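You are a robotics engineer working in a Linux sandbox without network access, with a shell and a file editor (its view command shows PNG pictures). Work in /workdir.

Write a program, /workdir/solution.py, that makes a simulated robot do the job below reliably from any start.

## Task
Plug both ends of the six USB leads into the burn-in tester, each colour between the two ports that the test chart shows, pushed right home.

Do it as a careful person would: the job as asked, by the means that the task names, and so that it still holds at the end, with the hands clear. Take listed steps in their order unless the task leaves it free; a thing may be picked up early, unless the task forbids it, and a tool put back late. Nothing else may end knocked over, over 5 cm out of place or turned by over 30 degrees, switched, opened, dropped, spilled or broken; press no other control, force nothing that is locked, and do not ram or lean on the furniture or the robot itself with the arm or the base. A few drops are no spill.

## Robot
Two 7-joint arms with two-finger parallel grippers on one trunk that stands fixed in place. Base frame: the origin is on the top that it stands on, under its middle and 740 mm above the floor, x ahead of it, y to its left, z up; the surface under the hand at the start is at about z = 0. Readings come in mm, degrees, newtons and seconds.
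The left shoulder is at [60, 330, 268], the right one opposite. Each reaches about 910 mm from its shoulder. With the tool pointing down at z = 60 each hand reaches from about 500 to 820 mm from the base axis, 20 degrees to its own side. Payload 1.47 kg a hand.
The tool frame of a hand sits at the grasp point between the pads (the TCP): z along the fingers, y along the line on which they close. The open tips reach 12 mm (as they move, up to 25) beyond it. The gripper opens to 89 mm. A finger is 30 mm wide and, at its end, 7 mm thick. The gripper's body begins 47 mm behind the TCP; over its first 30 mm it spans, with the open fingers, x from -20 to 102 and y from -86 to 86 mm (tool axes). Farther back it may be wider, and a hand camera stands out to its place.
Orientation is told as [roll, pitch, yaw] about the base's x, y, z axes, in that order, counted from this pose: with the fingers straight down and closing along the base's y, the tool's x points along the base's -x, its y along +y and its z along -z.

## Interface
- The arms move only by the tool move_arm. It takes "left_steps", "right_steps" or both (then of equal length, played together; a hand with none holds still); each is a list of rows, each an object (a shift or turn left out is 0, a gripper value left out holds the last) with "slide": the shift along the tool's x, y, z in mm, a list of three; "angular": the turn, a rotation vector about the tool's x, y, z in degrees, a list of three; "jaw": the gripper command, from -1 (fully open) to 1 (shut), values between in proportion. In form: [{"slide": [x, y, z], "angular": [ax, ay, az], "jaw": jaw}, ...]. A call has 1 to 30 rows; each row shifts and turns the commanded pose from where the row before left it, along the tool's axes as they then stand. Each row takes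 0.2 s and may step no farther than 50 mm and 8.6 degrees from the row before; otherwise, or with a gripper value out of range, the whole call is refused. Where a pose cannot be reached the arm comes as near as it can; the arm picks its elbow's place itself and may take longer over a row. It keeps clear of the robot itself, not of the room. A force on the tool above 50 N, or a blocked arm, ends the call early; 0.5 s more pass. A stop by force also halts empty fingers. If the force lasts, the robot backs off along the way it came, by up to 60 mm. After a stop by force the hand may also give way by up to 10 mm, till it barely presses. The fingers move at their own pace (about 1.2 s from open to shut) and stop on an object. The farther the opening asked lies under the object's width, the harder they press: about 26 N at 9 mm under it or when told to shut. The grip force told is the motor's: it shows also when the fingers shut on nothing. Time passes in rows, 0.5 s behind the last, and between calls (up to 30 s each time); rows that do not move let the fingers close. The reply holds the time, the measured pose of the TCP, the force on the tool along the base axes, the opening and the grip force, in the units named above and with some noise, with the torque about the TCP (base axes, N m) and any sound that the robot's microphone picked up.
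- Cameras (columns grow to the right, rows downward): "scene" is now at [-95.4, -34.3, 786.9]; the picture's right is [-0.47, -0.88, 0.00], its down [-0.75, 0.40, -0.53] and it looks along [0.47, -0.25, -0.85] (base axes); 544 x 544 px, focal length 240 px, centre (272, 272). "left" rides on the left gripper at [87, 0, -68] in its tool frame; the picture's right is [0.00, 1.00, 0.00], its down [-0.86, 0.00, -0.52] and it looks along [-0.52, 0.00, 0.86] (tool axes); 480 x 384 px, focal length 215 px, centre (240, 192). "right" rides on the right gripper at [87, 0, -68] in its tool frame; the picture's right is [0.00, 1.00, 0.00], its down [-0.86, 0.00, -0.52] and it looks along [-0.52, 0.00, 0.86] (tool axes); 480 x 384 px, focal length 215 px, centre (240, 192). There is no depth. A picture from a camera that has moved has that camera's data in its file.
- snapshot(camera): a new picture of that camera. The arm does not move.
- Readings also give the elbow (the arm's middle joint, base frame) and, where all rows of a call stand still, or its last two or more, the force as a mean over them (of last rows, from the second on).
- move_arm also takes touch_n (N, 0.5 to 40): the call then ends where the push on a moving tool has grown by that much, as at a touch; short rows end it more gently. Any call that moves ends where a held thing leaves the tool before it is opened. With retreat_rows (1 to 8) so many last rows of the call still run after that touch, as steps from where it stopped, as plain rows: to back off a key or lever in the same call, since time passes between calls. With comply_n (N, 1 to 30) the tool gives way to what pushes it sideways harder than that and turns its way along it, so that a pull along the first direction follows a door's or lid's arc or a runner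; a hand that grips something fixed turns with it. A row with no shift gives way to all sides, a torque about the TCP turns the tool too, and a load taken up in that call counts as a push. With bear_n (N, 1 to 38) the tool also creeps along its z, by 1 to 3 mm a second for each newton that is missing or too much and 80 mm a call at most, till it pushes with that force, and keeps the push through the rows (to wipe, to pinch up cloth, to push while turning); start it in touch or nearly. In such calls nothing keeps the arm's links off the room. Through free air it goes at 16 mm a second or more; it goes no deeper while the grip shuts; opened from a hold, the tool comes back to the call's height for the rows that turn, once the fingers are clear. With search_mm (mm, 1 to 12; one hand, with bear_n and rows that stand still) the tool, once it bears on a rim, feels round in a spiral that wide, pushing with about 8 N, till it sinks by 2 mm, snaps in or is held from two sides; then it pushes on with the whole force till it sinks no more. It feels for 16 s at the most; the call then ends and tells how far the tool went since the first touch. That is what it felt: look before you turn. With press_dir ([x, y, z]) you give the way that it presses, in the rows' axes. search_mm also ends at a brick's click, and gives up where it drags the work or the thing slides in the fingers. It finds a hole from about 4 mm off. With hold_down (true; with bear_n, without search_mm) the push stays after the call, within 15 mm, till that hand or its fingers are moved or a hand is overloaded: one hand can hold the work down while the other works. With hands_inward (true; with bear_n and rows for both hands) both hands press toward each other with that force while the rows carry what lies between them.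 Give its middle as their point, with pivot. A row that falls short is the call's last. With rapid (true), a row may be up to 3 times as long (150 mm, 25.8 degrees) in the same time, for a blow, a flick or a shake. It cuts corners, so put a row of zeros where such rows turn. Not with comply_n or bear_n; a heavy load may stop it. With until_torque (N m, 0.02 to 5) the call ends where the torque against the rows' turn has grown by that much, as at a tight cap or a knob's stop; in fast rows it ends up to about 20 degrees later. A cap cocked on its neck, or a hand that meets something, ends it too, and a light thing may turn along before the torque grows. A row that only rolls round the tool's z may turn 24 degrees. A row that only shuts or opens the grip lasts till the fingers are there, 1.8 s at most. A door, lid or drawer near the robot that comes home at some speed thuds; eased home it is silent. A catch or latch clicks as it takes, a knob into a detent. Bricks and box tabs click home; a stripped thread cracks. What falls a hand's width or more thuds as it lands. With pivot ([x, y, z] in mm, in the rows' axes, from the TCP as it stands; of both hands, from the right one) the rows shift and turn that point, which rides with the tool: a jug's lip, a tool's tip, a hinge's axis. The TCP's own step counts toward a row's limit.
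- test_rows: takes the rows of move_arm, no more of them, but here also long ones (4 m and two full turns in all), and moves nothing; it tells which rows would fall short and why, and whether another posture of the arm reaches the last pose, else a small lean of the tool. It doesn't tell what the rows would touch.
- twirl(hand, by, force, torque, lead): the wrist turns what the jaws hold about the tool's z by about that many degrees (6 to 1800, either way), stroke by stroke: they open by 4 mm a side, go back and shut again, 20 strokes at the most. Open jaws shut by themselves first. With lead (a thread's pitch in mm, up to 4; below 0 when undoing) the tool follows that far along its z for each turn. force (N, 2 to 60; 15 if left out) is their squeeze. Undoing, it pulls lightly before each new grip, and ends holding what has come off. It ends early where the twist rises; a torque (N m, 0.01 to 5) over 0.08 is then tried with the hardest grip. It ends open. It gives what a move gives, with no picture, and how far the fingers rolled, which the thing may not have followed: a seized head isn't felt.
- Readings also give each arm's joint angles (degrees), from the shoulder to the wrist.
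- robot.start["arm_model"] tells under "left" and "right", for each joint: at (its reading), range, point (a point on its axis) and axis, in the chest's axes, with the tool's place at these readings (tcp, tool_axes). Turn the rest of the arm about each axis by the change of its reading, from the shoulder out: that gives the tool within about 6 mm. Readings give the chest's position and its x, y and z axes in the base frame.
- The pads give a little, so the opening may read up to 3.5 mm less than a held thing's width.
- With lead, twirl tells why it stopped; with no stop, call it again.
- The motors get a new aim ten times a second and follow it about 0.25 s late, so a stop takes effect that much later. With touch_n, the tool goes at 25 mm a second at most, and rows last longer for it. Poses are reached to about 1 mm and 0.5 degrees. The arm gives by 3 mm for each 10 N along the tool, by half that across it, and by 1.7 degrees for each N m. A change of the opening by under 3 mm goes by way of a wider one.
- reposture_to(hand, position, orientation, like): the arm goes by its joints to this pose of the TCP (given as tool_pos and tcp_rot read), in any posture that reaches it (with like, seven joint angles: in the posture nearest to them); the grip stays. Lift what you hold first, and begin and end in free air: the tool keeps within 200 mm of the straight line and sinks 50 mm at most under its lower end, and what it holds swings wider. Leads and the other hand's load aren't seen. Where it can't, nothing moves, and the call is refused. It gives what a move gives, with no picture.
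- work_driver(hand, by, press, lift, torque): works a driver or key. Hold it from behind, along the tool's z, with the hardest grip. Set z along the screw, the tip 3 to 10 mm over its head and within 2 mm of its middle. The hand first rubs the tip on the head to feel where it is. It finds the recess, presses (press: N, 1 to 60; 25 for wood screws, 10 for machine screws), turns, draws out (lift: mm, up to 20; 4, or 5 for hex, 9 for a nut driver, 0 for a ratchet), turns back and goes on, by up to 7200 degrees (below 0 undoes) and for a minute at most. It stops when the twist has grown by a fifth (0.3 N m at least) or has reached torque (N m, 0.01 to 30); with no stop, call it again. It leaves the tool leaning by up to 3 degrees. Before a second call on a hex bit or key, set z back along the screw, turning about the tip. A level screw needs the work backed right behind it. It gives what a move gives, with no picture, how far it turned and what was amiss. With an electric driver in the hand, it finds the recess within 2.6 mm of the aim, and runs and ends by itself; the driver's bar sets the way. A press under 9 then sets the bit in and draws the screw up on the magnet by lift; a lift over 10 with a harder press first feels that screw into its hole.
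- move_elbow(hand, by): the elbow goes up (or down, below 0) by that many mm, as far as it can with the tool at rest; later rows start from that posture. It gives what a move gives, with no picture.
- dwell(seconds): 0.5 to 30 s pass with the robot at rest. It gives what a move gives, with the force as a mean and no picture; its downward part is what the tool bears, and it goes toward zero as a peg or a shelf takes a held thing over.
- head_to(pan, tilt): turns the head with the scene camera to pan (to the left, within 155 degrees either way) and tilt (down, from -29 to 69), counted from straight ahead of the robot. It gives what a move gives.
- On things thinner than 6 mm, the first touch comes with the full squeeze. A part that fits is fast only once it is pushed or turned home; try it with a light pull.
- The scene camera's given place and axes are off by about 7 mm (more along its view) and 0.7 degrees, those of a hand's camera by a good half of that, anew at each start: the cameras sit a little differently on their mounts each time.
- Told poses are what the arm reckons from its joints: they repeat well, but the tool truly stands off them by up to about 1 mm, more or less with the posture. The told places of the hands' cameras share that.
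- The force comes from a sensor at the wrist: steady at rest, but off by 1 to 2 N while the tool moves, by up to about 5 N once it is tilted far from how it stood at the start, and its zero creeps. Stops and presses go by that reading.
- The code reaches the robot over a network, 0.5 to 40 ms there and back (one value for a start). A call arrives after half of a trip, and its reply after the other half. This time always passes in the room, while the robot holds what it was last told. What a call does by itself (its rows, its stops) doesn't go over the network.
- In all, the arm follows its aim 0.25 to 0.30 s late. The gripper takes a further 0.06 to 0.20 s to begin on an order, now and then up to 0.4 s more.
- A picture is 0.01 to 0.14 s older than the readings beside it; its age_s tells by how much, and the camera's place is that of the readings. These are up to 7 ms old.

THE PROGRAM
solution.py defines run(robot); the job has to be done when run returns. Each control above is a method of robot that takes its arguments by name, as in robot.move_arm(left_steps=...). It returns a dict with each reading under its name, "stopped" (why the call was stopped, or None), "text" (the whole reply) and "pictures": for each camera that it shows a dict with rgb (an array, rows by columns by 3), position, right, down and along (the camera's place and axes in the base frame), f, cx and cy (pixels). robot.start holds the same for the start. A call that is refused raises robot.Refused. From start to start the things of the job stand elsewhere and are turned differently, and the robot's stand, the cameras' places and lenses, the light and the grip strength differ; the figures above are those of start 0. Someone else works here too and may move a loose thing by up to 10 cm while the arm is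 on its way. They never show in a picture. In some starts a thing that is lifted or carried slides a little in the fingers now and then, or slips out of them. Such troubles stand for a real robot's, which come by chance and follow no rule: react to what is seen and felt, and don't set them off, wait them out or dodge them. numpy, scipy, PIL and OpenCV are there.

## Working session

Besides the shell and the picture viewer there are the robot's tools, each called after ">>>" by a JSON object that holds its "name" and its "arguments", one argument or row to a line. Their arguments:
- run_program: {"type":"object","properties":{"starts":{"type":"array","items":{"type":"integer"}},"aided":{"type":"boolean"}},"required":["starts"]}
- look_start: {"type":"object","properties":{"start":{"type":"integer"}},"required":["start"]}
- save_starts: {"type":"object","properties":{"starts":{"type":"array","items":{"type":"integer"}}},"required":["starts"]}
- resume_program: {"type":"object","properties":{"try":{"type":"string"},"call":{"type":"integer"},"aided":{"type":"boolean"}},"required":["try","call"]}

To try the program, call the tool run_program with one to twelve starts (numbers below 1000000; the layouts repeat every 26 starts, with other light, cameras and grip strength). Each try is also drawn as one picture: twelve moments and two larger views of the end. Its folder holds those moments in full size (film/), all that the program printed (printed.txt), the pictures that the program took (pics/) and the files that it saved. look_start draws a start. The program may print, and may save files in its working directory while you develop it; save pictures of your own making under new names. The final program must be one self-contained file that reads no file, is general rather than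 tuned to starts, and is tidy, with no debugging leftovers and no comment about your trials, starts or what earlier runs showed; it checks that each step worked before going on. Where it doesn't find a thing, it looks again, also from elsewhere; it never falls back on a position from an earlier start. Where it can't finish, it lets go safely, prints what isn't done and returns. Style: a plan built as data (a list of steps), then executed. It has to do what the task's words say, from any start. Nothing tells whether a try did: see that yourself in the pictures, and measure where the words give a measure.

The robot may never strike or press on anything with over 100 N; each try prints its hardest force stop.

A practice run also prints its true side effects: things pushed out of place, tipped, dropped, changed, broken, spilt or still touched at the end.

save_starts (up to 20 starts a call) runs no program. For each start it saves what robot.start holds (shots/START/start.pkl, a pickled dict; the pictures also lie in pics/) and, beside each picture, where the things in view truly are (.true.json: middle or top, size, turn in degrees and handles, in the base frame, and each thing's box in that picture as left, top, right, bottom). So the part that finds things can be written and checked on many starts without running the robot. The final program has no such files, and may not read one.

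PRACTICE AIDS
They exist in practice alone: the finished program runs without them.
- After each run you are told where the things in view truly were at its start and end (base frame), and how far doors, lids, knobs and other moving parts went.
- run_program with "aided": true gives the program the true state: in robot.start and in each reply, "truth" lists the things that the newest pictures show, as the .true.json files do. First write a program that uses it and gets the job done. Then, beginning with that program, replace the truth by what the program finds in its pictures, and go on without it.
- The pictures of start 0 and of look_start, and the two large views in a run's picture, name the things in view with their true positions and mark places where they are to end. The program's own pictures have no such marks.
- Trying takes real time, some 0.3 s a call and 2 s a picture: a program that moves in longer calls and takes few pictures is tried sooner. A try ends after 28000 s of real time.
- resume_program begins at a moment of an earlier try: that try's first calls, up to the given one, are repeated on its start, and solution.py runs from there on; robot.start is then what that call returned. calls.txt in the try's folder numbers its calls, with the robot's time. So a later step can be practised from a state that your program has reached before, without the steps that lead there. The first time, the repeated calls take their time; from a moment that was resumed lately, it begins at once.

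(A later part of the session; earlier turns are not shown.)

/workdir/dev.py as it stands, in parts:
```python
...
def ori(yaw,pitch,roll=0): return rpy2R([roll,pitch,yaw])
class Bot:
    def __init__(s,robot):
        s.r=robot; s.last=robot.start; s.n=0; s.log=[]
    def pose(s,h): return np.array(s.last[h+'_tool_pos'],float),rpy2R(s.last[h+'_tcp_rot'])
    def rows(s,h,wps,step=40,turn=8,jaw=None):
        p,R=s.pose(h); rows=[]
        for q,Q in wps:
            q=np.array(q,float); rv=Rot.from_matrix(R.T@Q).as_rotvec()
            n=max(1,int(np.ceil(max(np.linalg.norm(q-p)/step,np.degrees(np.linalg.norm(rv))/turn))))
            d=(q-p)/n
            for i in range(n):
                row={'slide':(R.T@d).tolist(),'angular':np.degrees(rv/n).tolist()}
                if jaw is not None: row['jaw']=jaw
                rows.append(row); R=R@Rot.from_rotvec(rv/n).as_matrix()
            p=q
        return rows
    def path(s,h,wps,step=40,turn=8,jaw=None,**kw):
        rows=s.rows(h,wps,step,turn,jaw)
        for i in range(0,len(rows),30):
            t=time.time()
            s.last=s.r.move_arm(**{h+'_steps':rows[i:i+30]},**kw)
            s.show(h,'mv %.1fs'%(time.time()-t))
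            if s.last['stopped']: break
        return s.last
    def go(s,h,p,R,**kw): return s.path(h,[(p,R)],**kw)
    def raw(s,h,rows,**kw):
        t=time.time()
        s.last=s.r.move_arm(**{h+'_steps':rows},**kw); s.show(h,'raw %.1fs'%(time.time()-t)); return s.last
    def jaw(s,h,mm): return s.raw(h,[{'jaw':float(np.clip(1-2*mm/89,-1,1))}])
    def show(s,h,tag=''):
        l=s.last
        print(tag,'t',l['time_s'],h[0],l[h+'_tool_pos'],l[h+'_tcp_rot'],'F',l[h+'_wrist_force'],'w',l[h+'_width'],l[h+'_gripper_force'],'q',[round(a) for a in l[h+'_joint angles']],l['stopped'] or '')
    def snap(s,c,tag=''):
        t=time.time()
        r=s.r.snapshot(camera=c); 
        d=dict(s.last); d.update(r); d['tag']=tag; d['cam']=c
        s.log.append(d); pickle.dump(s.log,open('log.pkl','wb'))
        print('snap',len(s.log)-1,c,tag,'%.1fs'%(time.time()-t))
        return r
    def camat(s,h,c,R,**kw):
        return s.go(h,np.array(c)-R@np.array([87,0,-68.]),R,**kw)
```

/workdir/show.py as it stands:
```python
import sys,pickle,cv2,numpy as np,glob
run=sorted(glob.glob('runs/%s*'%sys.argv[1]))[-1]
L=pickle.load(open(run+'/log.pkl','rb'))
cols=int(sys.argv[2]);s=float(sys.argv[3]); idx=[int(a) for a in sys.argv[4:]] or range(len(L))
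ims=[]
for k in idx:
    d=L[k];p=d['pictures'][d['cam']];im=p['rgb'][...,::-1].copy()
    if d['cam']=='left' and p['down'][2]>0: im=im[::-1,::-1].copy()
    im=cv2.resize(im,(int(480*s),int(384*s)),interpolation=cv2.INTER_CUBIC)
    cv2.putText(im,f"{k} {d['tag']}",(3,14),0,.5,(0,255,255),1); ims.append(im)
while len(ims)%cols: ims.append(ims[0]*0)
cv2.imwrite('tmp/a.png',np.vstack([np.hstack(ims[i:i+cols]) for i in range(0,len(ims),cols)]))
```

View /workdir/tmp/a.png

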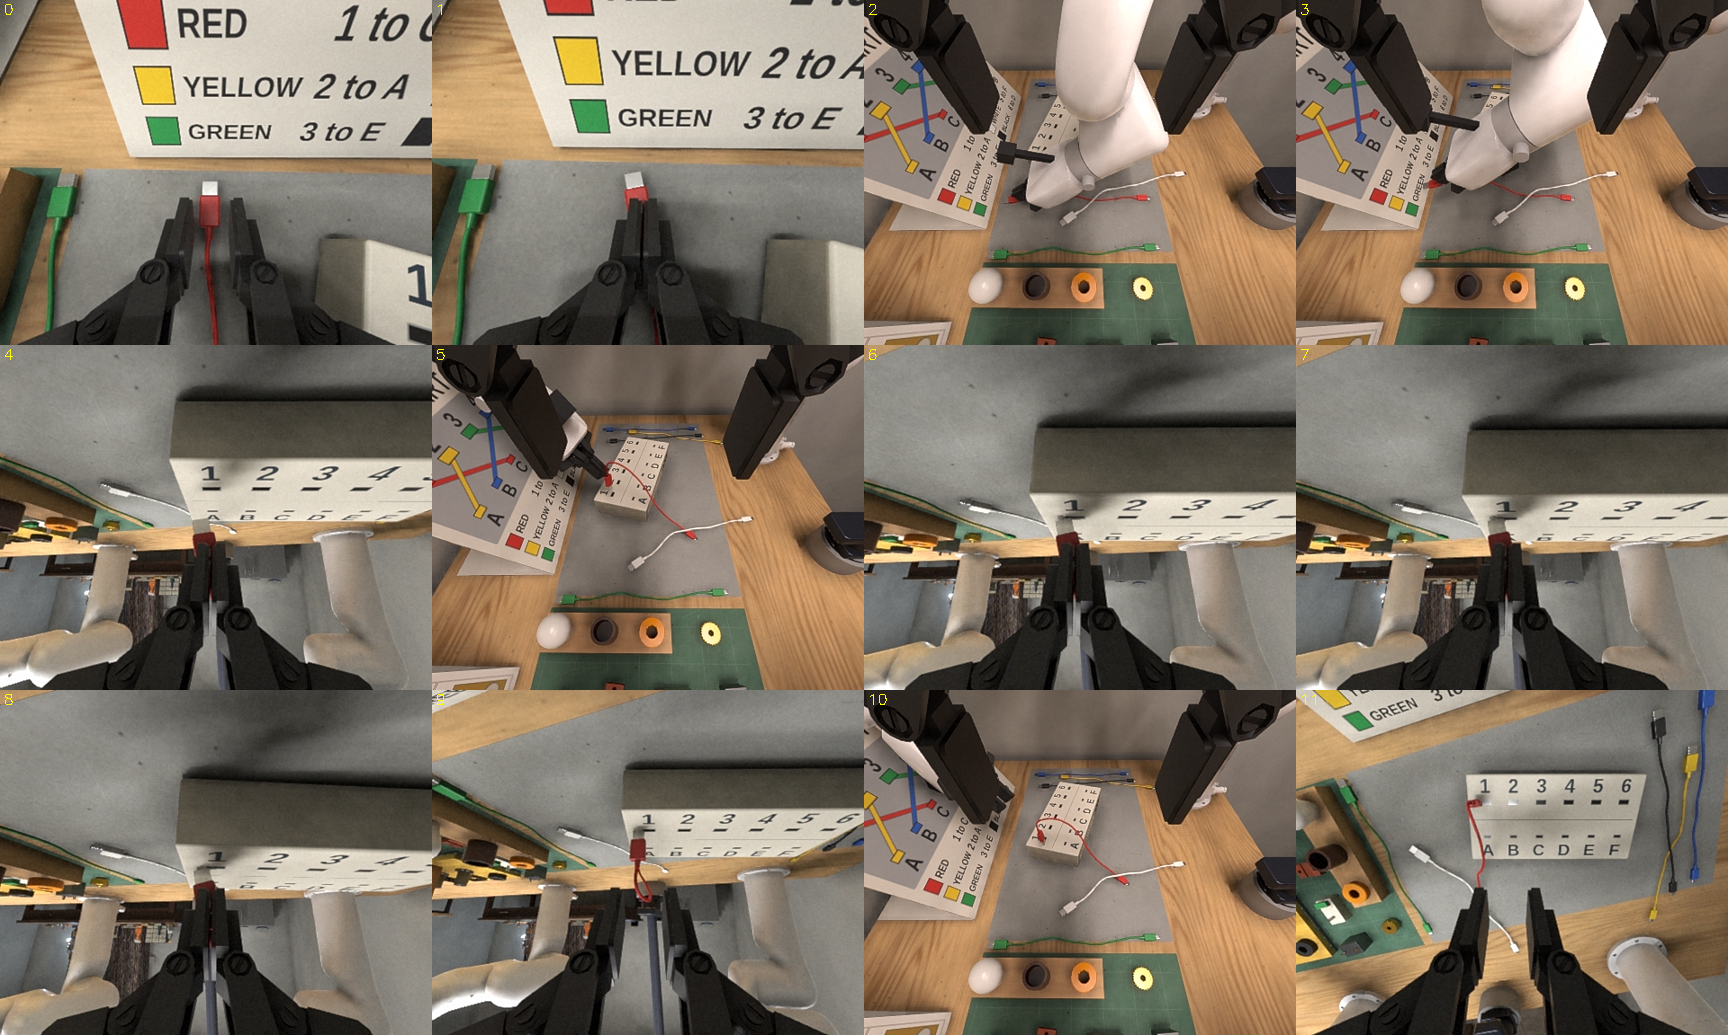

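```bash
cd /workdir; python3 - <<'E'
s=open('dev.py').read()
s=s.replace("s.n=0; s.log=[]","s.n=0; s.log=[]; s.cmd={h:s.pose(h) for h in('left','right')}; s.quiet=False")
s=s.replace("p,R=s.pose(h); rows=[]","p,R=s.cmd[h]; rows=[]")
s=s.replace("""            if s.last['stopped']: break
""","""            if s.last['stopped']: break
        s.cmd[h]=s.pose(h) if s.last['stopped'] else (np.array(wps[-1][0],float),wps[-1][1])
        if s.last['stopped'] and "row's line" in s.last['stopped']:
            d=np.array(wps[-1][0])-p0; d/=np.linalg.norm(d)
            s.cmd[h]=(p0+d*((s.pose(h)[0]-p0)@d),wps[-1][1])
""").replace("rows=s.rows(h,wps,step,turn,jaw)","rows=s.rows(h,wps,step,turn,jaw); p0=s.cmd[h][0]")
s=s.replace("        l=s.last\n","        l=s.last\n        if s.quiet: return\n").replace("l['stopped'] or ''","(l['stopped'] or '')[:90]")
open('dev.py','w').write(s)
E
cat > exp.py <<'E'
def tr(r,key):
    for t in r['truth']:
        if key in t['name'] and 'lead' not in t['name']: print('   T',t['name'],t['centre'],t.get('yaw'),t.get('tilt'),t.get('foot_top_z'))
def run(robot):
    b=Bot(robot); h='right'; b.quiet=True
    b.camat('left',[380,200,420],ori(-45,0))
    b.go(h,[380,-200,250],ori(90,0),jaw=1-2*24/89)
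    b.go(h,[500,-16,150],ori(181,0))
    ph=55;R=ori(181,ph)
    x=508.5+5-(25.5*np.sin(np.radians(ph))-15*np.cos(np.radians(ph)))
    b.go(h,[x,-16.3,50],R)
    for i in range(3):
        print('err',np.round(b.pose(h)[0]-b.cmd[h][0],2)); b.last=robot.dwell(seconds=1)
    for d in ([0,.3,0],[0,-.3,0],[.3,0,0],[-.3,0,0]):
        for i in range(6):
            b.go(h,b.cmd[h][0]+d,R); print(d,'err',np.round(b.pose(h)[0]-b.cmd[h][0],2),b.last[h+'_tcp_rot'])
    b.quiet=False
    b.go(h,[x,-16.3,10],R,step=2,touch_n=3)
    b.go(h,b.cmd[h][0]+[0,0,.7],R)
    b.jaw(h,0); tr(b.snap(h),'red')
    p,Rg=b.pose(h)
    tip=Rg.T@(np.array([526+17.5,-15.7,4.3])-p); print('tip',tip); tip[1]=0
    b.go(h,p+[0,0,70],R); tr(b.snap(h),'red')
    a=np.radians(-105);u=np.array([np.cos(a),np.sin(a),0]);v=np.array([-np.sin(a),np.cos(a),0])
    port=np.array([414,-199,50])-95*u+24*v
    Ri=ori(165,ph-90); print('port',port)
    b.go(h,port+[0,0,25]-Ri@tip,Ri,step=15,turn=5)
    b.go(h,port+[0,0,3]-Ri@tip,Ri); tr(b.snap(h),'red')
    b.quiet=True
    for du,dv in [(0,k*.6) for k in range(-4,5)]+[(k*.6,0) for k in range(-4,5)]:
        q=port+du*u+dv*v
        b.go(h,q+[0,0,3]-Ri@tip,Ri)
        b.go(h,q+[0,0,-4]-Ri@tip,Ri,step=.5,touch_n=3)
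        p,Q=b.pose(h); e=p+Q@tip-port; F=np.array(b.last[h+'_wrist_force'])
        print(round(du,1),round(dv,1),'->',np.round([e@u,e@v,e[2]],1),np.round([F@u,F@v,F[2]],1),bool(b.last['stopped']))
        b.go(h,q+[0,0,3]-Ri@tip,Ri,step=3)
    tr(b.snap(h),'red')
E
cat dev.py exp.py > solution.py
```

```text
(no output)
```

>>> {"name": "run_program", "arguments": {
  "starts": [2],
  "aided": true
}}

```text
start 2: the program ran to its end; ended at 118 s after 95 calls; force stops 0; side effects: lt red a is still touched; picture: runs/006_start2/film.png
truly, at the start (base frame, mm): red usb lead middle [384.0, -17.0, 2.0]; red wide plug middle [526.0, -16.0, 4.0], turned -89.0 degrees; yellow usb lead middle [302.0, -399.0, 2.0]; yellow wide plug middle [441.0, -421.0, 4.0], turned -95.0 degrees; green usb lead middle [389.0, 91.0, 2.0]; green wide plug middle [531.0, 98.0, 4.0], turned -87.0 degrees; green slim plug middle [250.0, 83.0, 4.0], turned -87.0 degrees; blue usb lead middle [377.0, -440.0, 2.0]; blue wide plug middle [519.0, -437.0, 4.0], turned -89.0 degrees; white usb lead middle [285.0, -40.0, 4.0]; white wide plug middle [406.0, 31.0, 4.0], turned -55.0 degrees; white slim plug middle [152.0, -79.0, 4.0], turned -82.0 degrees; black usb lead middle [358.0, -391.0, 4.0]; black wide plug middle [499.0, -374.0, 4.0], turned -84.0 degrees; small round bulb middle [515.0, 149.0, 44.0], turned -90.0 degrees; plug-in lamp holder middle [445.0, 149.0, 39.0], turned -90.0 degrees
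truly, at the end (base frame, mm): red usb lead middle [382.0, -83.0, 80.0]; red wide plug middle [462.0, -116.0, 70.0], turned -105.0 degrees; yellow wide plug middle [441.0, -421.0, 4.0], turned -95.0 degrees; green usb lead middle [389.0, 91.0, 2.0]; green wide plug middle [531.0, 98.0, 4.0], turned -87.0 degrees; green slim plug middle [250.0, 83.0, 4.0], turned -87.0 degrees; blue wide plug middle [519.0, -437.0, 4.0], turned -89.0 degrees; white usb lead middle [285.0, -38.0, 9.0]; white wide plug middle [407.0, 31.0, 4.0], turned -55.0 degrees; white slim plug middle [152.0, -79.0, 4.0], turned -79.0 degrees; black usb lead middle [358.0, -391.0, 4.0]; black wide plug middle [499.0, -374.0, 4.0], turned -84.0 degrees; burn-in tester middle [414.0, -199.0, 25.0], turned -105.0 degrees; test chart middle [664.0, -157.0, 133.0], turned -89.0 degrees; small round bulb middle [515.0, 149.0, 44.0], turned -90.0 degrees; plug-in lamp holder middle [445.0, 149.0, 39.0], turned -90.0 degrees
] err [-1.02 -0.4  -0.5 ] [-0.1, 54.8, -178.9]
[-0.3, 0, 0] err [-0.72 -0.4  -0.5 ] [-0.1, 54.8, -178.9]
[-0.3, 0, 0] err [-0.42 -0.4  -0.5 ] [-0.1, 54.8, -178.9]
[-0.3, 0, 0] err [-0.12 -0.4  -0.5 ] [-0.1, 54.8, -178.9]
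[-0.3, 0, 0] err [ 0.18 -0.4  -0.5 ] [-0.1, 54.8, -178.9]
[-0.3, 0, 0] err [-0.52  0.   -0.4 ] [-0.1, 54.8, -178.9]
[-0.3, 0, 0] err [-0.02 -0.1  -0.3 ] [-0.1, 54.8, -178.9]
mv 1.2s t 37.8 r [501.2, -15.9, 27.1] [-0.1, 54.8, -178.9] F [0.0, -0.3, 1.0] w 23.5 0.2 q [17, 30, 28, 130, -121, 50, 147] stopped in row 14 (right hand): the force on the tool changed by as much as was asked; the
mv 0.3s t 38.6 r [501.0, -16.9, 27.9] [-0.1, 54.8, -178.9] F [-0.1, -0.3, 0.1] w 23.5 0.1 q [17, 30, 28, 130, -121, 50, 147] 
raw 1.0s t 40.0 r [501.1, -16.1, 27.7] [0.0, 55.0, -178.8] F [0.0, -0.4, 0.7] w 16.0 28.0 q [17, 30, 28, 130, -121, 51, 147] 
snap 0 right  0.4s
   T red wide plug [526.0, -16.0, 4.0] -89.0 90 [0.0, 9.0]
tip [ 5.1509542   0.48804633 48.15297999]
mv 0.9s t 41.0 r [500.0, -15.9, 96.9] [0.1, 54.9, -178.8] F [0.1, -0.1, -0.2] w 16.0 27.8 q [15, 18, 31, 132, -112, 44, 138] 
snap 1 right  0.4s
   T red wide plug [525.0, -16.0, 74.0] -89.0 90 [69.0, 78.0]
port [ 461.77002912 -113.44870358   50.        ]
mv 4.8s t 45.4 r [484.0, -119.1, 117.9] [-0.1, -34.8, 165.2] F [0.0, 0.1, -0.4] w 16.0 27.6 q [-17, 39, 44, 94, -4, 83, 42] 
mv 1.1s t 46.3 r [483.4, -119.2, 95.4] [-0.1, -34.9, 165.1] F [-0.2, 0.0, -0.3] w 16.0 28.0 q [-16, 41, 42, 96, -4, 81, 42] 
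snap 2 right  0.7s
   T red wide plug [461.0, -113.0, 70.0] -105.0 0 [52.0, 87.0]
0 -2.4 -> [-0.2 -2.5  0.4] [-0.1 -0.   0.6] True
0 -1.8 -> [-0.1 -2.3  0.5] [0.1 0.1 0.3] True
0 -1.2 -> [-0.3 -1.3 -2.5] [-0.1  0.4 -1.1] True
0 -0.6 -> [-0.3 -1.3 -1.9] [-0.2 -0.1 -0.1] True
0 0.0 -> [0.  0.5 0.5] [0.2 0.1 0.5] True
0 0.6 -> [-0.3  0.6  0.6] [-0.1 -0.   0.7] True
0 1.2 -> [-0.3  1.8  0.5] [ 0.1 -0.2  0.4] True
0 1.8 -> [-0.4  1.7  0.3] [-0.1  0.1  0.5] True
0 2.4 -> [-0.5  2.9  0.7] [ 0.2 -0.6  0.8] True
-2.4 0 -> [-2.5 -0.1  0.4] [0.  0.  0.6] True
-1.8 0 -> [-1.8  0.1  0.5] [-0.  -0.2  0.7] True
-1.2 0 -> [-1.8  0.1  0.6] [ 0.1 -0.3  0.5] True
-0.6 0 -> [-0.8  0.5  0.4] [-0.1 -0.1  0.7] True
0.0 0 -> [0.2 0.7 0.5] [ 0.2 -0.1  0.4] True
0.6 0 -> [-0.2  0.9  0.5] [ 0.1 -0.1  0.5] True
1.2 0 -> [0.9 1.1 0.5] [ 0.1 -0.2  0.4] True
1.8 0 -> [1.9 1.2 0.5] [ 0.3 -0.1  0.5] True
2.4 0 -> [2.  0.6 0.7] [ 0.3 -0.   0.6] True
snap 3 right  0.4s
   T red wide plug [462.0, -116.0, 70.0] -105.0 1 [52.0, 87.0]
```

```bash
cd /workdir; python3 show.py 0 4 0.9; head -c 2200 runs/006*/printed.txt; tail -3 runs/006*/calls.txt | cut -c1-200
```

```text
err [ 0.28 -0.1   0.2 ]
err [-0.12 -0.1  -0.1 ]
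err [-0.12 -0.1  -0.1 ]
[0, 0.3, 0] err [-0.12 -0.4  -0.1 ] [-0.1, 54.8, -178.9]
[0, 0.3, 0] err [-0.12 -0.7  -0.1 ] [-0.1, 54.8, -178.9]
[0, 0.3, 0] err [ 0.08  0.5  -0.4 ] [-0.1, 54.8, -178.9]
[0, 0.3, 0] err [ 0.08  0.1  -0.4 ] [-0.1, 54.8, -178.9]
[0, 0.3, 0] err [ 0.08 -0.2  -0.3 ] [-0.1, 54.8, -178.9]
[0, 0.3, 0] err [ 0.08 -0.5  -0.3 ] [-0.1, 54.8, -178.9]
[0, -0.3, 0] err [ 0.08 -0.2  -0.3 ] [-0.1, 54.8, -178.9]
[0, -0.3, 0] err [ 0.08  0.1  -0.3 ] [-0.1, 54.8, -178.9]
[0, -0.3, 0] err [ 0.08  0.4  -0.3 ] [-0.1, 54.8, -178.9]
[0, -0.3, 0] err [ 0.08  0.7  -0.3 ] [-0.1, 54.8, -178.9]
[0, -0.3, 0] err [-0.12 -0.4  -0.5 ] [-0.1, 54.8, -178.9]
[0, -0.3, 0] err [-0.12 -0.1  -0.5 ] [-0.1, 54.8, -178.9]
[0.3, 0, 0] err [-0.42 -0.1  -0.5 ] [-0.1, 54.8, -178.9]
[0.3, 0, 0] err [-0.82  0.   -0.5 ] [-0.1, 54.8, -178.9]
[0.3, 0, 0] err [-0.02 -0.5  -0.5 ] [-0.1, 54.8, -178.9]
[0.3, 0, 0] err [-0.42 -0.4  -0.5 ] [-0.1, 54.8, -178.9]
[0.3, 0, 0] err [-0.72 -0.4  -0.5 ] [-0.1, 54.8, -178.9]
[0.3, 0, 0] err [-1.02 -0.4  -0.5 ] [-0.1, 54.8, -178.9]
[-0.3, 0, 0] err [-0.72 -0.4  -0.5 ] [-0.1, 54.8, -178.9]
[-0.3, 0, 0] err [-0.42 -0.4  -0.5 ] [-0.1, 54.8, -178.9]
[-0.3, 0, 0] err [-0.12 -0.4  -0.5 ] [-0.1, 54.8, -178.9]
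[-0.3, 0, 0] err [ 0.18 -0.4  -0.5 ] [-0.1, 54.8, -178.9]
[-0.3, 0, 0] err [-0.52  0.   -0.4 ] [-0.1, 54.8, -178.9]
[-0.3, 0, 0] err [-0.02 -0.1  -0.3 ] [-0.1, 54.8, -178.9]
mv 1.2s t 37.8 r [501.2, -15.9, 27.1] [-0.1, 54.8, -178.9] F [0.0, -0.3, 1.0] w 23.5 0.2 q [17, 30, 28, 130, -121, 50, 147] stopped in row 14 (right hand): the force on the tool changed by as much as was asked; the
mv 0.3s t 38.6 r [501.0, -16.9, 27.9] [-0.1, 54.8, -178.9] F [-0.1, -0.3, 0.1] w 23.5 0.1 q [17, 30, 28, 130, -121, 50, 147] 
raw 1.0s t 40.0 r [501.1, -16.1, 27.7] [0.0, 55.0, -178.8] F [0.0, -0.4, 0.7] w 16.0 28.0 q [17, 30, 28, 130, -121, 51, 147] 
snap 0 right  0.4s
   T red wide plug [526.0, -16.0, 4.0] -89.0 90 [0.0, 9.0]
tip [ 5.1509542   0.48804633 48.15297999]
mv 0.9s t 41.0 r [500.0, -15.9, 96.9] [0.1, 54.9, -178.8] F [0.1, -0.1, -0.2] w 16.0 27.8 q [15, 18, 31, 132, -112, 44, 138] 
snap 1 right  0.4s
   T red wide pl93 117.6 s move_arm
94 118.3 s move_arm
95 118.4 s snapshot
```

View /workdir/tmp/a.png

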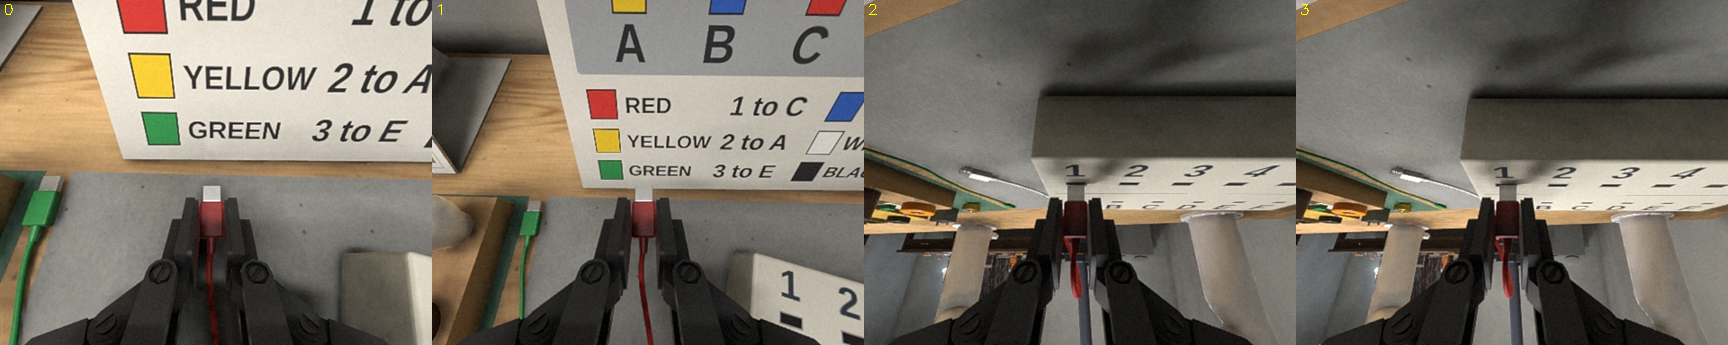

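```bash
cd /workdir; cat > exp.py <<'E'
def tr(r,key):
    for t in r['truth']:
        if key in t['name'] and 'lead' not in t['name']: print('   T',t['name'],t['centre'],t.get('yaw'),t.get('tilt'),t.get('foot_top_z'))
def extra(r): print({k:v for k,v in r.items() if not k.startswith(('left','right','chest','head','text','truth','pictures'))})
def run(robot):
    b=Bot.__new__(Bot); b.r=robot; b.last=robot.dwell(seconds=.5); b.log=[]; b.cmd={h:b.pose(h) for h in('left','right')}; b.quiet=False; h='right'
    Ri=ori(165,-35)
    b.go(h,b.cmd[h][0]-[0,0,6],Ri,step=.7,touch_n=2)
    r=b.raw(h,[{}]*3,bear_n=12,search_mm=4,press_dir=(Ri.T@[0,0,-1]).tolist()); extra(r); tr(b.snap(h),'red')
    r=b.raw(h,[{}]*10,bear_n=20,press_dir=(Ri.T@[0,0,-1]).tolist()); extra(r); tr(b.snap(h),'red')
    r=b.raw(h,[{}]*10,bear_n=2,press_dir=(Ri.T@[0,0,-1]).tolist()); extra(r); tr(b.snap(h),'red')
    b.jaw(h,22); b.cmd[h]=b.pose(h); tr(b.snap(h),'red')
    a=np.radians(-105);u=np.array([np.cos(a),np.sin(a),0]);v=np.array([-np.sin(a),np.cos(a),0])
    b.go(h,b.cmd[h][0]+[0,0,6]-4*v,Ri); b.jaw(h,0)
    r=b.raw(h,[{}]*10,bear_n=25,press_dir=(Ri.T@[0,0,-1]).tolist()); extra(r); tr(b.snap(h),'red')
    b.cmd[h]=b.pose(h)
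    for i in range(10): extra(b.go(h,b.cmd[h][0]+[0,0,1],Ri))
    tr(b.snap(h),'red')
    r=b.raw(h,[{}]*10,bear_n=25,press_dir=(Ri.T@[0,0,-1]).tolist()); extra(r); tr(b.snap(h),'red')
    b.jaw(h,24); b.cmd[h]=b.pose(h)
    p,_=b.pose(h); b.go(h,p-Ri[:,2]*60,Ri); tr(b.snap(h),'red')
    b.go(h,[350,-130,200],ori(165,10)); tr(b.snap(h),'red')
E
cat dev.py exp.py > solution.py
```

```text
(no output)
```

>>> {"name": "resume_program", "arguments": {
  "try": "006_start2",
  "call": 95,
  "aided": true
}}

```text
start 2: the program ran to its end; ended at 163 s after 32 calls; force stops 0; side effects: none; picture: runs/007_start2/film.png
truly, at the start (base frame, mm): red usb lead middle [384.0, -17.0, 2.0]; red wide plug middle [526.0, -16.0, 4.0], turned -89.0 degrees; yellow usb lead middle [302.0, -399.0, 2.0]; yellow wide plug middle [441.0, -421.0, 4.0], turned -95.0 degrees; green usb lead middle [389.0, 91.0, 2.0]; green wide plug middle [531.0, 98.0, 4.0], turned -87.0 degrees; green slim plug middle [250.0, 83.0, 4.0], turned -87.0 degrees; blue usb lead middle [377.0, -440.0, 2.0]; blue wide plug middle [519.0, -437.0, 4.0], turned -89.0 degrees; white usb lead middle [285.0, -40.0, 4.0]; white wide plug middle [406.0, 31.0, 4.0], turned -55.0 degrees; white slim plug middle [152.0, -79.0, 4.0], turned -82.0 degrees; black usb lead middle [358.0, -391.0, 4.0]; black wide plug middle [499.0, -374.0, 4.0], turned -84.0 degrees; small round bulb middle [515.0, 149.0, 44.0], turned -90.0 degrees; plug-in lamp holder middle [445.0, 149.0, 39.0], turned -90.0 degrees
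truly, at the end (base frame, mm): red usb lead middle [383.0, -83.0, 77.0]; red wide plug middle [462.0, -114.0, 57.0], turned -105.0 degrees; red slim plug middle [284.0, -32.0, 6.0], turned -119.0 degrees; yellow usb lead middle [302.0, -399.0, 2.0]; yellow wide plug middle [441.0, -421.0, 4.0], turned -95.0 degrees; yellow slim plug middle [166.0, -366.0, 4.0], turned -101.0 degrees; green usb lead middle [389.0, 91.0, 2.0]; green wide plug middle [531.0, 98.0, 4.0], turned -87.0 degrees; green slim plug middle [250.0, 83.0, 4.0], turned -87.0 degrees; blue wide plug middle [519.0, -437.0, 4.0], turned -89.0 degrees; white usb lead middle [285.0, -38.0, 9.0]; white wide plug middle [407.0, 31.0, 4.0], turned -55.0 degrees; white slim plug middle [152.0, -79.0, 4.0], turned -79.0 degrees; black usb lead middle [358.0, -391.0, 4.0]; black wide plug middle [499.0, -374.0, 4.0], turned -84.0 degrees; black slim plug middle [219.0, -404.0, 4.0], turned -88.0 degrees
8.2, 81.9] [-0.1, -35.2, 165.3] F [-4.0, -0.7, 21.7] w 16.0 27.6 q [-13, 41, 38, 96, -2, 79, 40] 
{'stopped': None, 'time_s': 148.6}
mv 0.6s t 149.3 r [481.3, -118.2, 81.9] [-0.1, -35.2, 165.3] F [-4.1, -0.7, 21.6] w 16.0 28.2 q [-13, 41, 38, 96, -2, 79, 40] 
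{'stopped': None, 'time_s': 149.3}
mv 0.6s t 150.1 r [481.2, -118.3, 81.9] [-0.3, -35.1, 165.3] F [-2.4, 1.4, 18.8] w 16.0 27.8 q [-13, 40, 38, 96, -2, 79, 40] 
{'stopped': None, 'time_s': 150.1}
mv 0.6s t 150.9 r [481.2, -118.2, 81.9] [-0.2, -35.0, 165.2] F [-2.2, 0.5, 16.9] w 16.0 28.2 q [-13, 40, 38, 96, -2, 79, 40] 
{'stopped': None, 'time_s': 150.9}
mv 0.6s t 151.6 r [481.1, -118.2, 81.9] [-0.2, -34.9, 165.2] F [-1.7, 1.1, 14.5] w 16.0 27.6 q [-13, 40, 38, 96, -2, 79, 40] 
{'stopped': None, 'time_s': 151.6}
mv 0.9s t 152.4 r [481.0, -118.1, 82.0] [0.0, -34.7, 165.1] F [-0.7, 1.4, 12.3] w 16.0 28.1 q [-13, 40, 38, 97, -2, 78, 40] 
{'stopped': None, 'time_s': 152.4}
mv 0.6s t 153.2 r [480.9, -118.3, 82.1] [0.0, -34.6, 165.1] F [0.0, 2.1, 9.8] w 16.0 27.7 q [-13, 40, 38, 97, -2, 78, 40] 
{'stopped': None, 'time_s': 153.2}
mv 0.6s t 153.9 r [480.8, -118.3, 82.1] [0.0, -34.5, 165.1] F [0.6, 2.6, 7.4] w 16.0 28.3 q [-13, 40, 38, 97, -2, 78, 40] 
{'stopped': None, 'time_s': 153.9}
mv 0.7s t 154.7 r [480.7, -118.4, 82.2] [-0.1, -34.4, 165.0] F [1.3, 3.1, 4.9] w 16.0 28.1 q [-13, 40, 38, 97, -2, 78, 40] 
{'stopped': None, 'time_s': 154.7}
mv 0.6s t 155.5 r [480.6, -118.4, 82.2] [-0.1, -34.3, 165.0] F [1.8, 3.6, 2.5] w 16.0 28.2 q [-13, 40, 38, 97, -2, 78, 40] 
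{'stopped': None, 'time_s': 155.5}
snap 5 right  0.5s
   T red wide plug [462.0, -114.0, 56.0] -105.0 2 [39.0, 74.0]
raw 2.5s t 158.1 r [481.9, -118.5, 81.0] [0.0, -35.0, 165.3] F [-3.8, -0.3, 24.5] w 16.0 27.8 q [-13, 40, 38, 96, -3, 79, 40] 
{'stopped': None, 'time_s': 158.1}
snap 6 right  0.4s
   T red wide plug [462.0, -114.0, 56.0] -105.0 3 [39.0, 74.0]
raw 1.2s t 159.5 r [481.9, -118.6, 81.2] [-0.1, -35.0, 165.3] F [-0.1, -0.1, -0.3] w 24.1 0.0 q [-13, 40, 38, 96, -2, 79, 40] 
mv 0.5s t 160.5 r [512.5, -129.4, 118.7] [0.5, -34.4, 164.3] F [-0.8, -0.4, 0.5] w 24.1 0.1 q [-12, 41, 37, 87, -3, 87, 40] 
snap 7 right  0.6s
   T red wide plug [462.0, -114.0, 57.0] -105.0 2 [39.0, 74.0]
mv 0.9s t 162.5 r [346.8, -130.3, 187.0] [0.3, 10.8, 164.7] F [0.0, 0.0, -0.2] w 24.1 0.2 q [-7, -35, 44, 150, 20, 51, 37] 
snap 8 right  0.4s
   T red wide plug [462.0, -114.0, 57.0] -105.0 2 [39.0, 74.0]
   T red slim plug [284.0, -32.0, 6.0] -119.0 67 [-2.0, 15.0]
```

```bash
cd /workdir; python3 show.py 0 3 1.2 0 7 8; head -c 3000 runs/007*/printed.txt
```

```text
mv 1.4s t 121.3 r [484.8, -121.5, 93.0] [-0.1, -35.0, 165.2] F [-0.1, 0.0, 0.3] w 16.0 28.4 q [-15, 40, 41, 95, -4, 80, 41] stopped in row 7 (right hand): the force on the tool changed by as much as was asked; the 
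raw 17.7s t 136.5 r [483.6, -121.6, 82.3] [-0.7, -35.7, 162.1] F [0.2, 0.0, 0.3] w 16.0 27.8 q [-15, 40, 39, 97, -1, 78, 41] stopped in row 3 (right hand): it sank and bears again, or is held from two sides; the com
{'stopped': 'stopped in row 3 (right hand): it sank and bears again, or is held from two sides; the commanded pose is now the measured one', 'time_s': 136.5, 'the right tool went since the first touch': [-1.4, 0.1, -10.2], 'stopped in row 3 (right hand)': 'it sank and bears again, or is held from two sides; the commanded pose is now the measured one'}
snap 0 right  0.6s
   T red wide plug [461.0, -114.0, 61.0] -107.0 2 [43.0, 79.0]
raw 2.3s t 139.2 r [484.0, -120.7, 79.4] [-0.4, -36.1, 162.1] F [-5.1, -3.0, 21.6] w 16.0 28.2 q [-14, 41, 38, 96, -1, 78, 41] 
{'stopped': None, 'time_s': 139.2, 'heard': 'snap'}
snap 1 right  0.4s
   T red wide plug [462.0, -114.0, 58.0] -107.0 2 [40.0, 76.0]
raw 2.2s t 141.8 r [483.7, -120.9, 79.5] [-0.7, -35.7, 162.1] F [-0.5, 0.7, 2.9] w 16.0 28.1 q [-15, 40, 38, 97, -1, 77, 41] 
{'stopped': None, 'time_s': 141.8}
snap 2 right  0.4s
   T red wide plug [462.0, -114.0, 58.0] -107.0 2 [40.0, 76.0]
raw 0.9s t 143.0 r [484.0, -120.7, 79.5] [-0.7, -35.7, 162.1] F [0.2, 1.0, 2.6] w 22.1 0.1 q [-14, 40, 38, 97, -1, 77, 41] 
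snap 3 right  0.4s
   T red wide plug [461.0, -114.0, 58.0] -107.0 1 [40.0, 76.0]
mv 0.4s t 143.8 r [479.8, -121.4, 84.4] [0.0, -35.2, 164.8] F [0.3, -0.2, -0.1] w 22.1 0.1 q [-14, 40, 39, 97, -2, 79, 40] 
raw 1.1s t 145.2 r [479.9, -120.3, 84.5] [-0.1, -35.2, 164.9] F [0.4, 1.9, -0.2] w 16.3 28.1 q [-14, 40, 39, 97, -2, 79, 40] 
raw 2.5s t 147.7 r [481.5, -118.4, 81.7] [-0.4, -35.6, 165.3] F [-3.9, -1.0, 24.5] w 16.0 28.1 q [-13, 41, 38, 96, -2, 79, 40] 
{'stopped': None, 'time_s': 147.7}
snap 4 right  0.4s
   T red wide plug [462.0, -114.0, 56.0] -105.0 3 [39.0, 74.0]
mv 0.8s t 148.6 r [481.3, -118.2, 81.9] [-0.1, -35.2, 165.3] F [-4.0, -0.7, 21.7] w 16.0 27.6 q [-13, 41, 38, 96, -2, 79, 40] 
{'stopped': None, 'time_s': 148.6}
mv 0.6s t 149.3 r [481.3, -118.2, 81.9] [-0.1, -35.2, 165.3] F [-4.1, -0.7, 21.6] w 16.0 28.2 q [-13, 41, 38, 96, -2, 79, 40] 
{'stopped': None, 'time_s': 149.3}
mv 0.6s t 150.1 r [481.2, -118.3, 81.9] [-0.3, -35.1, 165.3] F [-2.4, 1.4, 18.8] w 16.0 27.8 q [-13, 40, 38, 96, -2, 79, 40] 
{'stopped': None, 'time_s': 150.1}
mv 0.6s t 150.9 r [481.2, -118.2, 81.9] [-0.2, -35.0, 165.2] F [-2.2, 0.5, 16.9] w 16.0 28.2 q [-13, 40, 38, 96, -2, 79, 40] 
{'stopped': None, 'time_s': 150.9}
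mv 0.6s t 151.6 r [481.1, -118.2, 81.9] [-0.2, -34.9, 165.2] F [-1.7, 1.1, 14.5] w 16.0 27.6 q [-13, 40, 38, 96, -2, 79, 40] 
{'stopped': None, 'time_s': 151.6}
mv 0.9s t 152.4 r [481.0, -118.1, 82.0] [0.0, -34.7, 165.1] F [-0.7, 1.4, 12.3] w 16.0 28.1 q [-13, 40, 38, 97, -2, 78, 
```

View /workdir/tmp/a.png

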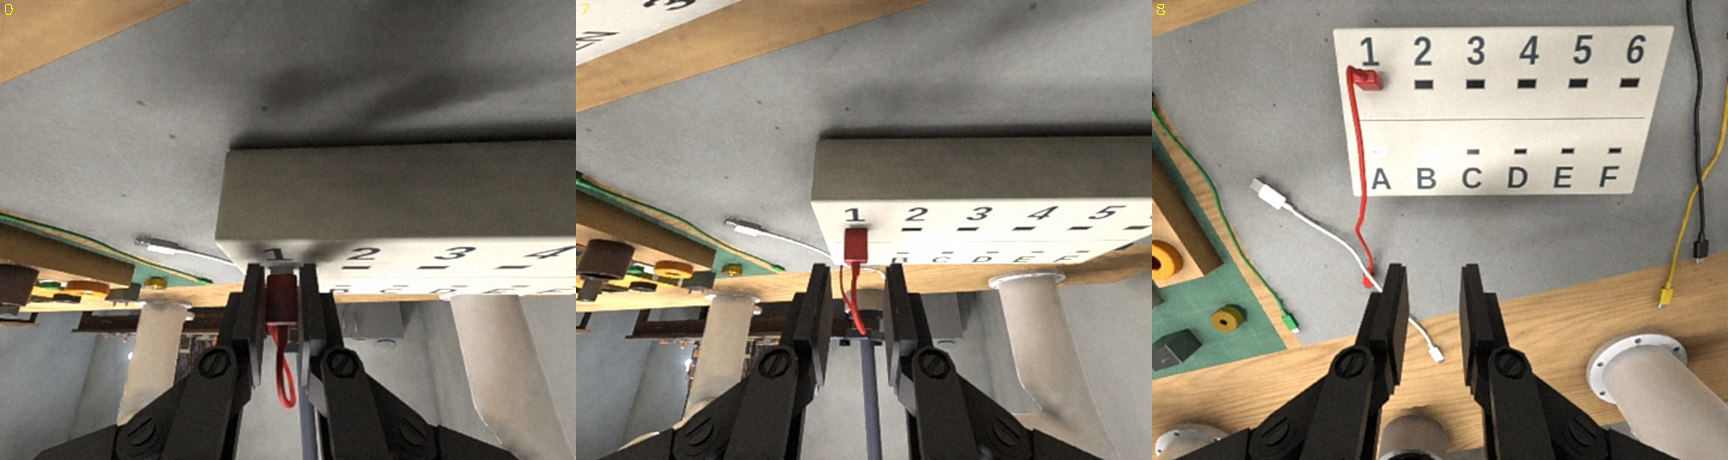

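```bash
cd /workdir; cat >> dev.py <<'E'
def tr(r,*keys):
    for t in r.get('truth',[]):
        if any(key in t['name'] for key in keys) and 'lead' not in t['name']: print('   T',t['name'],t['centre'],t.get('yaw'),t.get('tilt'),t.get('foot_top_z'))
def extra(r): print({k:v for k,v in r.items() if not k.startswith(('left','right','chest','head','text','truth','pictures'))})
def bot(robot):
    b=Bot.__new__(Bot); b.r=robot; b.last=robot.dwell(seconds=.5); b.log=[]; b.cmd={h:b.pose(h) for h in('left','right')}; b.quiet=False; return b
E
sed -i "s/        print('snap',len(s.log)-1,c,tag,'%.1fs'%(time.time()-t))/        print('snap',len(s.log)-1,end=' ')/" dev.py
cat > exp.py <<'E'
def run(robot):
    b=Bot(robot); h='right'; b.quiet=True
    b.go('left',[380,100,340],ori(-30,0))
    b.go(h,[400,-400,250],ori(90,0),jaw=1-2*26/89)
    b.go(h,[400,-300,250],ori(179,20)); tr(b.snap(h),'red','black','tester')
    R=ori(179,0)
    b.go(h,[470,-279,100],R)
    b.go(h,[470,-279,35],R);b.go(h,[470,-279,26.5],R,step=2,touch_n=3)
    b.quiet=False
    b.jaw(h,0); tr(b.snap(h),'red','tester')
    b.go(h,[470,-279,30],R)
    for i in range(1,9):
        b.go(h,[470-3*i,-279+i*25,30],ori(179+min(i*15,90),0),step=5,turn=3,touch_n=8)
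        if i%2==0: tr(b.snap(h),'red','tester')
    b.jaw(h,26)
    b.go(h,[440,-80,200],ori(260,0))
    b.go(h,[400,-250,250],ori(179,20)); tr(b.snap(h),'red','black','tester')
    R=ori(199,0)
    b.go(h,[439,-340.5,120],R)
    b.go(h,[441,-340,26.5],R,step=4,touch_n=3); b.jaw(h,0); tr(b.snap(h),'black','tester')
    for i in range(1,5):
        b.go(h,[441+i*12,-340+i*25,30],ori(199+i*12,0),step=4,turn=3,touch_n=8)
    for i in range(1,7):
        b.go(h,[489-i*5,-240+i*25,30],ori(270,0),step=4,turn=3,touch_n=8)
    b.jaw(h,26)
    b.go(h,[440,-100,200],ori(260,0))
    b.go(h,[400,-250,250],ori(179,20)); tr(b.snap(h),'red','black','tester')
E
cat dev.py exp.py > solution.py
```

```text
(no output)
```

>>> {"name": "run_program", "arguments": {
  "starts": [0],
  "aided": true
}}

```text
start 0: the program ran to its end; ended at 55 s after 44 calls; force stops 0; side effects: none; picture: runs/008_start0/film.png
truly, at the start (base frame, mm): red usb lead middle [333.0, -276.0, 2.0]; red wide plug middle [476.0, -279.0, 4.0], turned -91.0 degrees; red slim plug middle [194.0, -273.0, 4.0], turned -91.0 degrees; yellow usb lead middle [441.0, -594.0, 2.0]; yellow wide plug middle [577.0, -555.0, 4.0], turned -74.0 degrees; yellow slim plug middle [307.0, -633.0, 4.0], turned -74.0 degrees; green usb lead middle [303.0, -37.0, 2.0]; green wide plug middle [431.0, -99.0, 4.0], turned -116.0 degrees; green slim plug middle [177.0, 23.0, 4.0], turned -116.0 degrees; blue usb lead middle [309.0, -528.0, 2.0]; blue wide plug middle [443.0, -478.0, 4.0], turned -70.0 degrees; white usb lead middle [319.0, -139.0, 2.0]; white wide plug middle [460.0, -161.0, 4.0], turned -99.0 degrees; white slim plug middle [182.0, -117.0, 4.0], turned -99.0 degrees; black usb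 lead middle [308.0, -385.0, 2.0]; black wide plug middle [443.0, -339.0, 5.0], turned -71.0 degrees
truly, at the end (base frame, mm): red usb lead middle [345.0, -249.0, 2.0]; red wide plug middle [448.0, -164.0, 4.0], turned -32.0 degrees; red slim plug middle [212.0, -271.0, 4.0], turned -96.0 degrees; yellow usb lead middle [441.0, -594.0, 2.0]; yellow wide plug middle [577.0, -555.0, 4.0], turned -74.0 degrees; green usb lead middle [303.0, -37.0, 2.0]; green wide plug middle [431.0, -99.0, 4.0], turned -116.0 degrees; green slim plug middle [177.0, 23.0, 4.0], turned -116.0 degrees; blue usb lead middle [309.0, -528.0, 2.0]; blue wide plug middle [443.0, -478.0, 4.0], turned -70.0 degrees; white usb lead middle [320.0, -133.0, 2.0]; white wide plug middle [461.0, -131.0, 4.0], turned -86.0 degrees; white slim plug middle [181.0, -117.0, 4.0], turned -99.0 degrees; black usb lead middle [308.0, -385.0, 2.0]; black wide plug middle [443.0, -340.0, 5.0], turned -71.0 degrees; black slim plug middle [177.0, -431.0, 4.0], turned -71.0 degrees
41.4 r [385.6, -325.3, 76.6] [1.3, -1.4, -175.9] F [-0.1, 0.4, 1.7] w 0.0 20.7 q [-7, -10, 9, 156, 0, 35, -3] stopped in row 2 (right hand): the force on the tool changed by as much as was asked; the 
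mv 1.4s t 42.4 r [386.1, -325.3, 76.5] [1.0, -1.6, -175.5] F [-1.4, 0.1, 3.8] w 0.0 20.2 q [-7, -10, 9, 156, 1, 36, -4] stopped in row 2 (right hand): the force on the tool changed by as much as was asked; the 
mv 1.5s t 43.5 r [387.3, -324.8, 76.4] [0.9, -1.4, -174.5] F [0.6, 0.2, 2.9] w 0.0 20.1 q [-7, -10, 9, 156, 1, 35, -5] stopped in row 3 (right hand): the force on the tool changed by as much as was asked; the 
mv 1.3s t 44.5 r [387.4, -325.0, 76.4] [1.1, -1.4, -174.3] F [-0.6, 0.2, 3.5] w 0.0 20.3 q [-7, -10, 9, 156, 1, 35, -5] stopped in row 2 (right hand): the force on the tool changed by as much as was asked; the 
mv 1.4s t 45.5 r [388.1, -325.3, 76.5] [0.8, -1.5, -173.8] F [1.5, -0.2, 2.6] w 0.0 20.1 q [-7, -10, 8, 156, 1, 36, -6] stopped in row 2 (right hand): the force on the tool changed by as much as was asked; the 
mv 1.2s t 46.5 r [388.5, -325.4, 76.5] [0.8, -1.6, -173.8] F [1.0, -0.6, 2.9] w 0.0 20.5 q [-7, -10, 8, 156, 1, 36, -5] stopped in row 2 (right hand): the force on the tool changed by as much as was asked; the 
mv 1.2s t 47.4 r [389.0, -325.3, 76.4] [0.8, -1.6, -173.8] F [0.6, 0.4, 3.1] w 0.0 20.3 q [-7, -10, 8, 155, 1, 36, -5] stopped in row 2 (right hand): the force on the tool changed by as much as was asked; the 
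mv 1.3s t 48.4 r [389.6, -325.3, 76.5] [0.8, -1.7, -173.8] F [-0.7, 0.8, 3.9] w 0.0 19.9 q [-7, -9, 8, 155, 1, 36, -6] stopped in row 2 (right hand): the force on the tool changed by as much as was asked; the 
mv 1.2s t 49.4 r [390.1, -325.3, 76.5] [0.8, -1.6, -173.8] F [0.7, -0.4, 3.5] w 0.0 20.0 q [-7, -9, 8, 155, 1, 36, -5] stopped in row 2 (right hand): the force on the tool changed by as much as was asked; the 
raw 1.5s t 50.5 r [390.5, -324.6, 76.5] [0.8, -1.2, -173.9] F [0.1, 0.6, 6.8] w 26.4 0.0 q [-7, -10, 8, 155, 1, 35, -5] 
mv 1.4s t 52.5 r [619.5, -297.1, 187.2] [1.1, -1.6, 176.2] F [0.1, 0.2, -0.3] w 26.0 0.0 q [-4, 21, 9, 97, -4, 65, 10] 
mv 1.2s t 55.3 r [467.6, -272.1, 241.1] [1.5, 21.0, 95.5] F [0.6, 0.2, -0.4] w 26.0 0.0 q [7, -7, 11, 124, -20, 71, 110] 
snap 8    T red wide plug [448.0, -164.0, 4.0] -32.0 90 [0.0, 9.0]
   T red slim plug [212.0, -271.0, 4.0] -96.0 90 [0.0, 7.0]
   T black wide plug [443.0, -340.0, 5.0] -71.0 92 [0.0, 10.0]
   T black slim plug [177.0, -431.0, 4.0] -71.0 90 [0.0, 7.0]
```

```bash
cd /workdir; python3 show.py 0 4 0.9; head -c 2300 runs/008*/printed.txt
```

```text
snap 0    T red wide plug [476.0, -279.0, 4.0] -91.0 90 [0.0, 9.0]
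   T red slim plug [194.0, -273.0, 4.0] -91.0 90 [0.0, 7.0]
raw 0.9s t 13.2 r [470.0, -279.8, 26.5] [-0.1, 0.1, 179.0] F [0.3, 0.2, 0.2] w 16.0 25.9 q [0, 12, 7, 141, -3, 27, 10] 
snap 1    T red wide plug [476.0, -280.0, 4.0] -91.0 90 [0.0, 9.0]
   T red slim plug [194.0, -273.0, 4.0] -91.0 90 [0.0, 7.0]
   T burn-in tester [343.0, -333.0, 26.0] -91.0 0 [1.0, 51.0]
mv 0.8s t 14.0 r [469.6, -279.8, 29.5] [-0.1, 0.1, 179.0] F [0.5, 0.0, -0.2] w 16.0 25.5 q [-1, 12, 7, 141, -3, 27, 10] 
mv 2.2s t 15.8 r [465.7, -254.4, 29.2] [0.1, -0.2, -166.1] F [-2.4, -1.3, -0.5] w 16.0 25.7 q [0, 12, 10, 141, -5, 28, 0] 
mv 2.4s t 17.5 r [461.0, -230.3, 28.3] [0.0, -0.3, -151.1] F [-5.1, -3.3, -0.7] w 16.0 25.8 q [0, 12, 13, 141, -6, 28, -10] 
snap 2    T red wide plug [466.0, -228.0, 6.0] -61.0 89 [2.0, 11.0]
   T red slim plug [194.0, -273.0, 4.0] -91.0 90 [0.0, 7.0]
   T burn-in tester [343.0, -333.0, 26.0] -91.0 0 [1.0, 52.0]
mv 2.5s t 19.3 r [457.6, -206.6, 28.3] [-0.2, -0.8, -136.3] F [-5.9, -4.2, -1.0] w 16.0 26.0 q [1, 13, 16, 139, -8, 29, -21] 
mv 2.9s t 21.1 r [453.3, -183.7, 26.8] [-0.5, -0.8, -121.3] F [-7.7, -7.6, -1.0] w 16.0 25.8 q [1, 14, 19, 139, -10, 29, -31] 
snap 3    T red wide plug [456.0, -179.0, 5.0] -31.0 89 [0.0, 9.0]
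   T red slim plug [202.0, -272.0, 4.0] -90.0 90 [0.0, 7.0]
mv 3.2s t 22.9 r [449.8, -169.6, 26.6] [-0.9, -1.3, -110.3] F [-3.2, -4.7, 1.7] w 16.0 25.5 q [1, 15, 21, 138, -11, 30, -39] stopped in row 6 (right hand): the force on the tool changed by as much as was asked; the 
mv 1.7s t 24.2 r [447.6, -167.0, 26.9] [-1.3, -2.1, -107.9] F [-4.9, -4.1, 2.3] w 16.0 26.3 q [1, 15, 21, 137, -12, 32, -40] stopped in row 4 (right hand): the force on the tool changed by as much as was asked; the 
snap 4    T red wide plug [448.0, -162.0, 5.0] -18.0 88 [-1.0, 10.0]
   T red slim plug [211.0, -270.0, 4.0] -93.0 90 [0.0, 7.0]
mv 1.3s t 25.4 r [447.2, -166.7, 27.0] [-1.5, -2.3, -108.2] F [-4.6, -4.3, 2.3] w 16.0 25.8 q [1, 15, 21, 137, -12, 32, -40] stopped in row 3 (right hand): the force on the tool changed by as much as was asked; the 
mv 1.6s t 26.6 r [446.7, -165.9, 26.9] [-1.3, -2.5, -108.3] F [-5.4, -4.6, 3.0] w 16.0 25.9 q [2, 15, 21, 137, -12, 32, -39] stopped in row 3 (right
```

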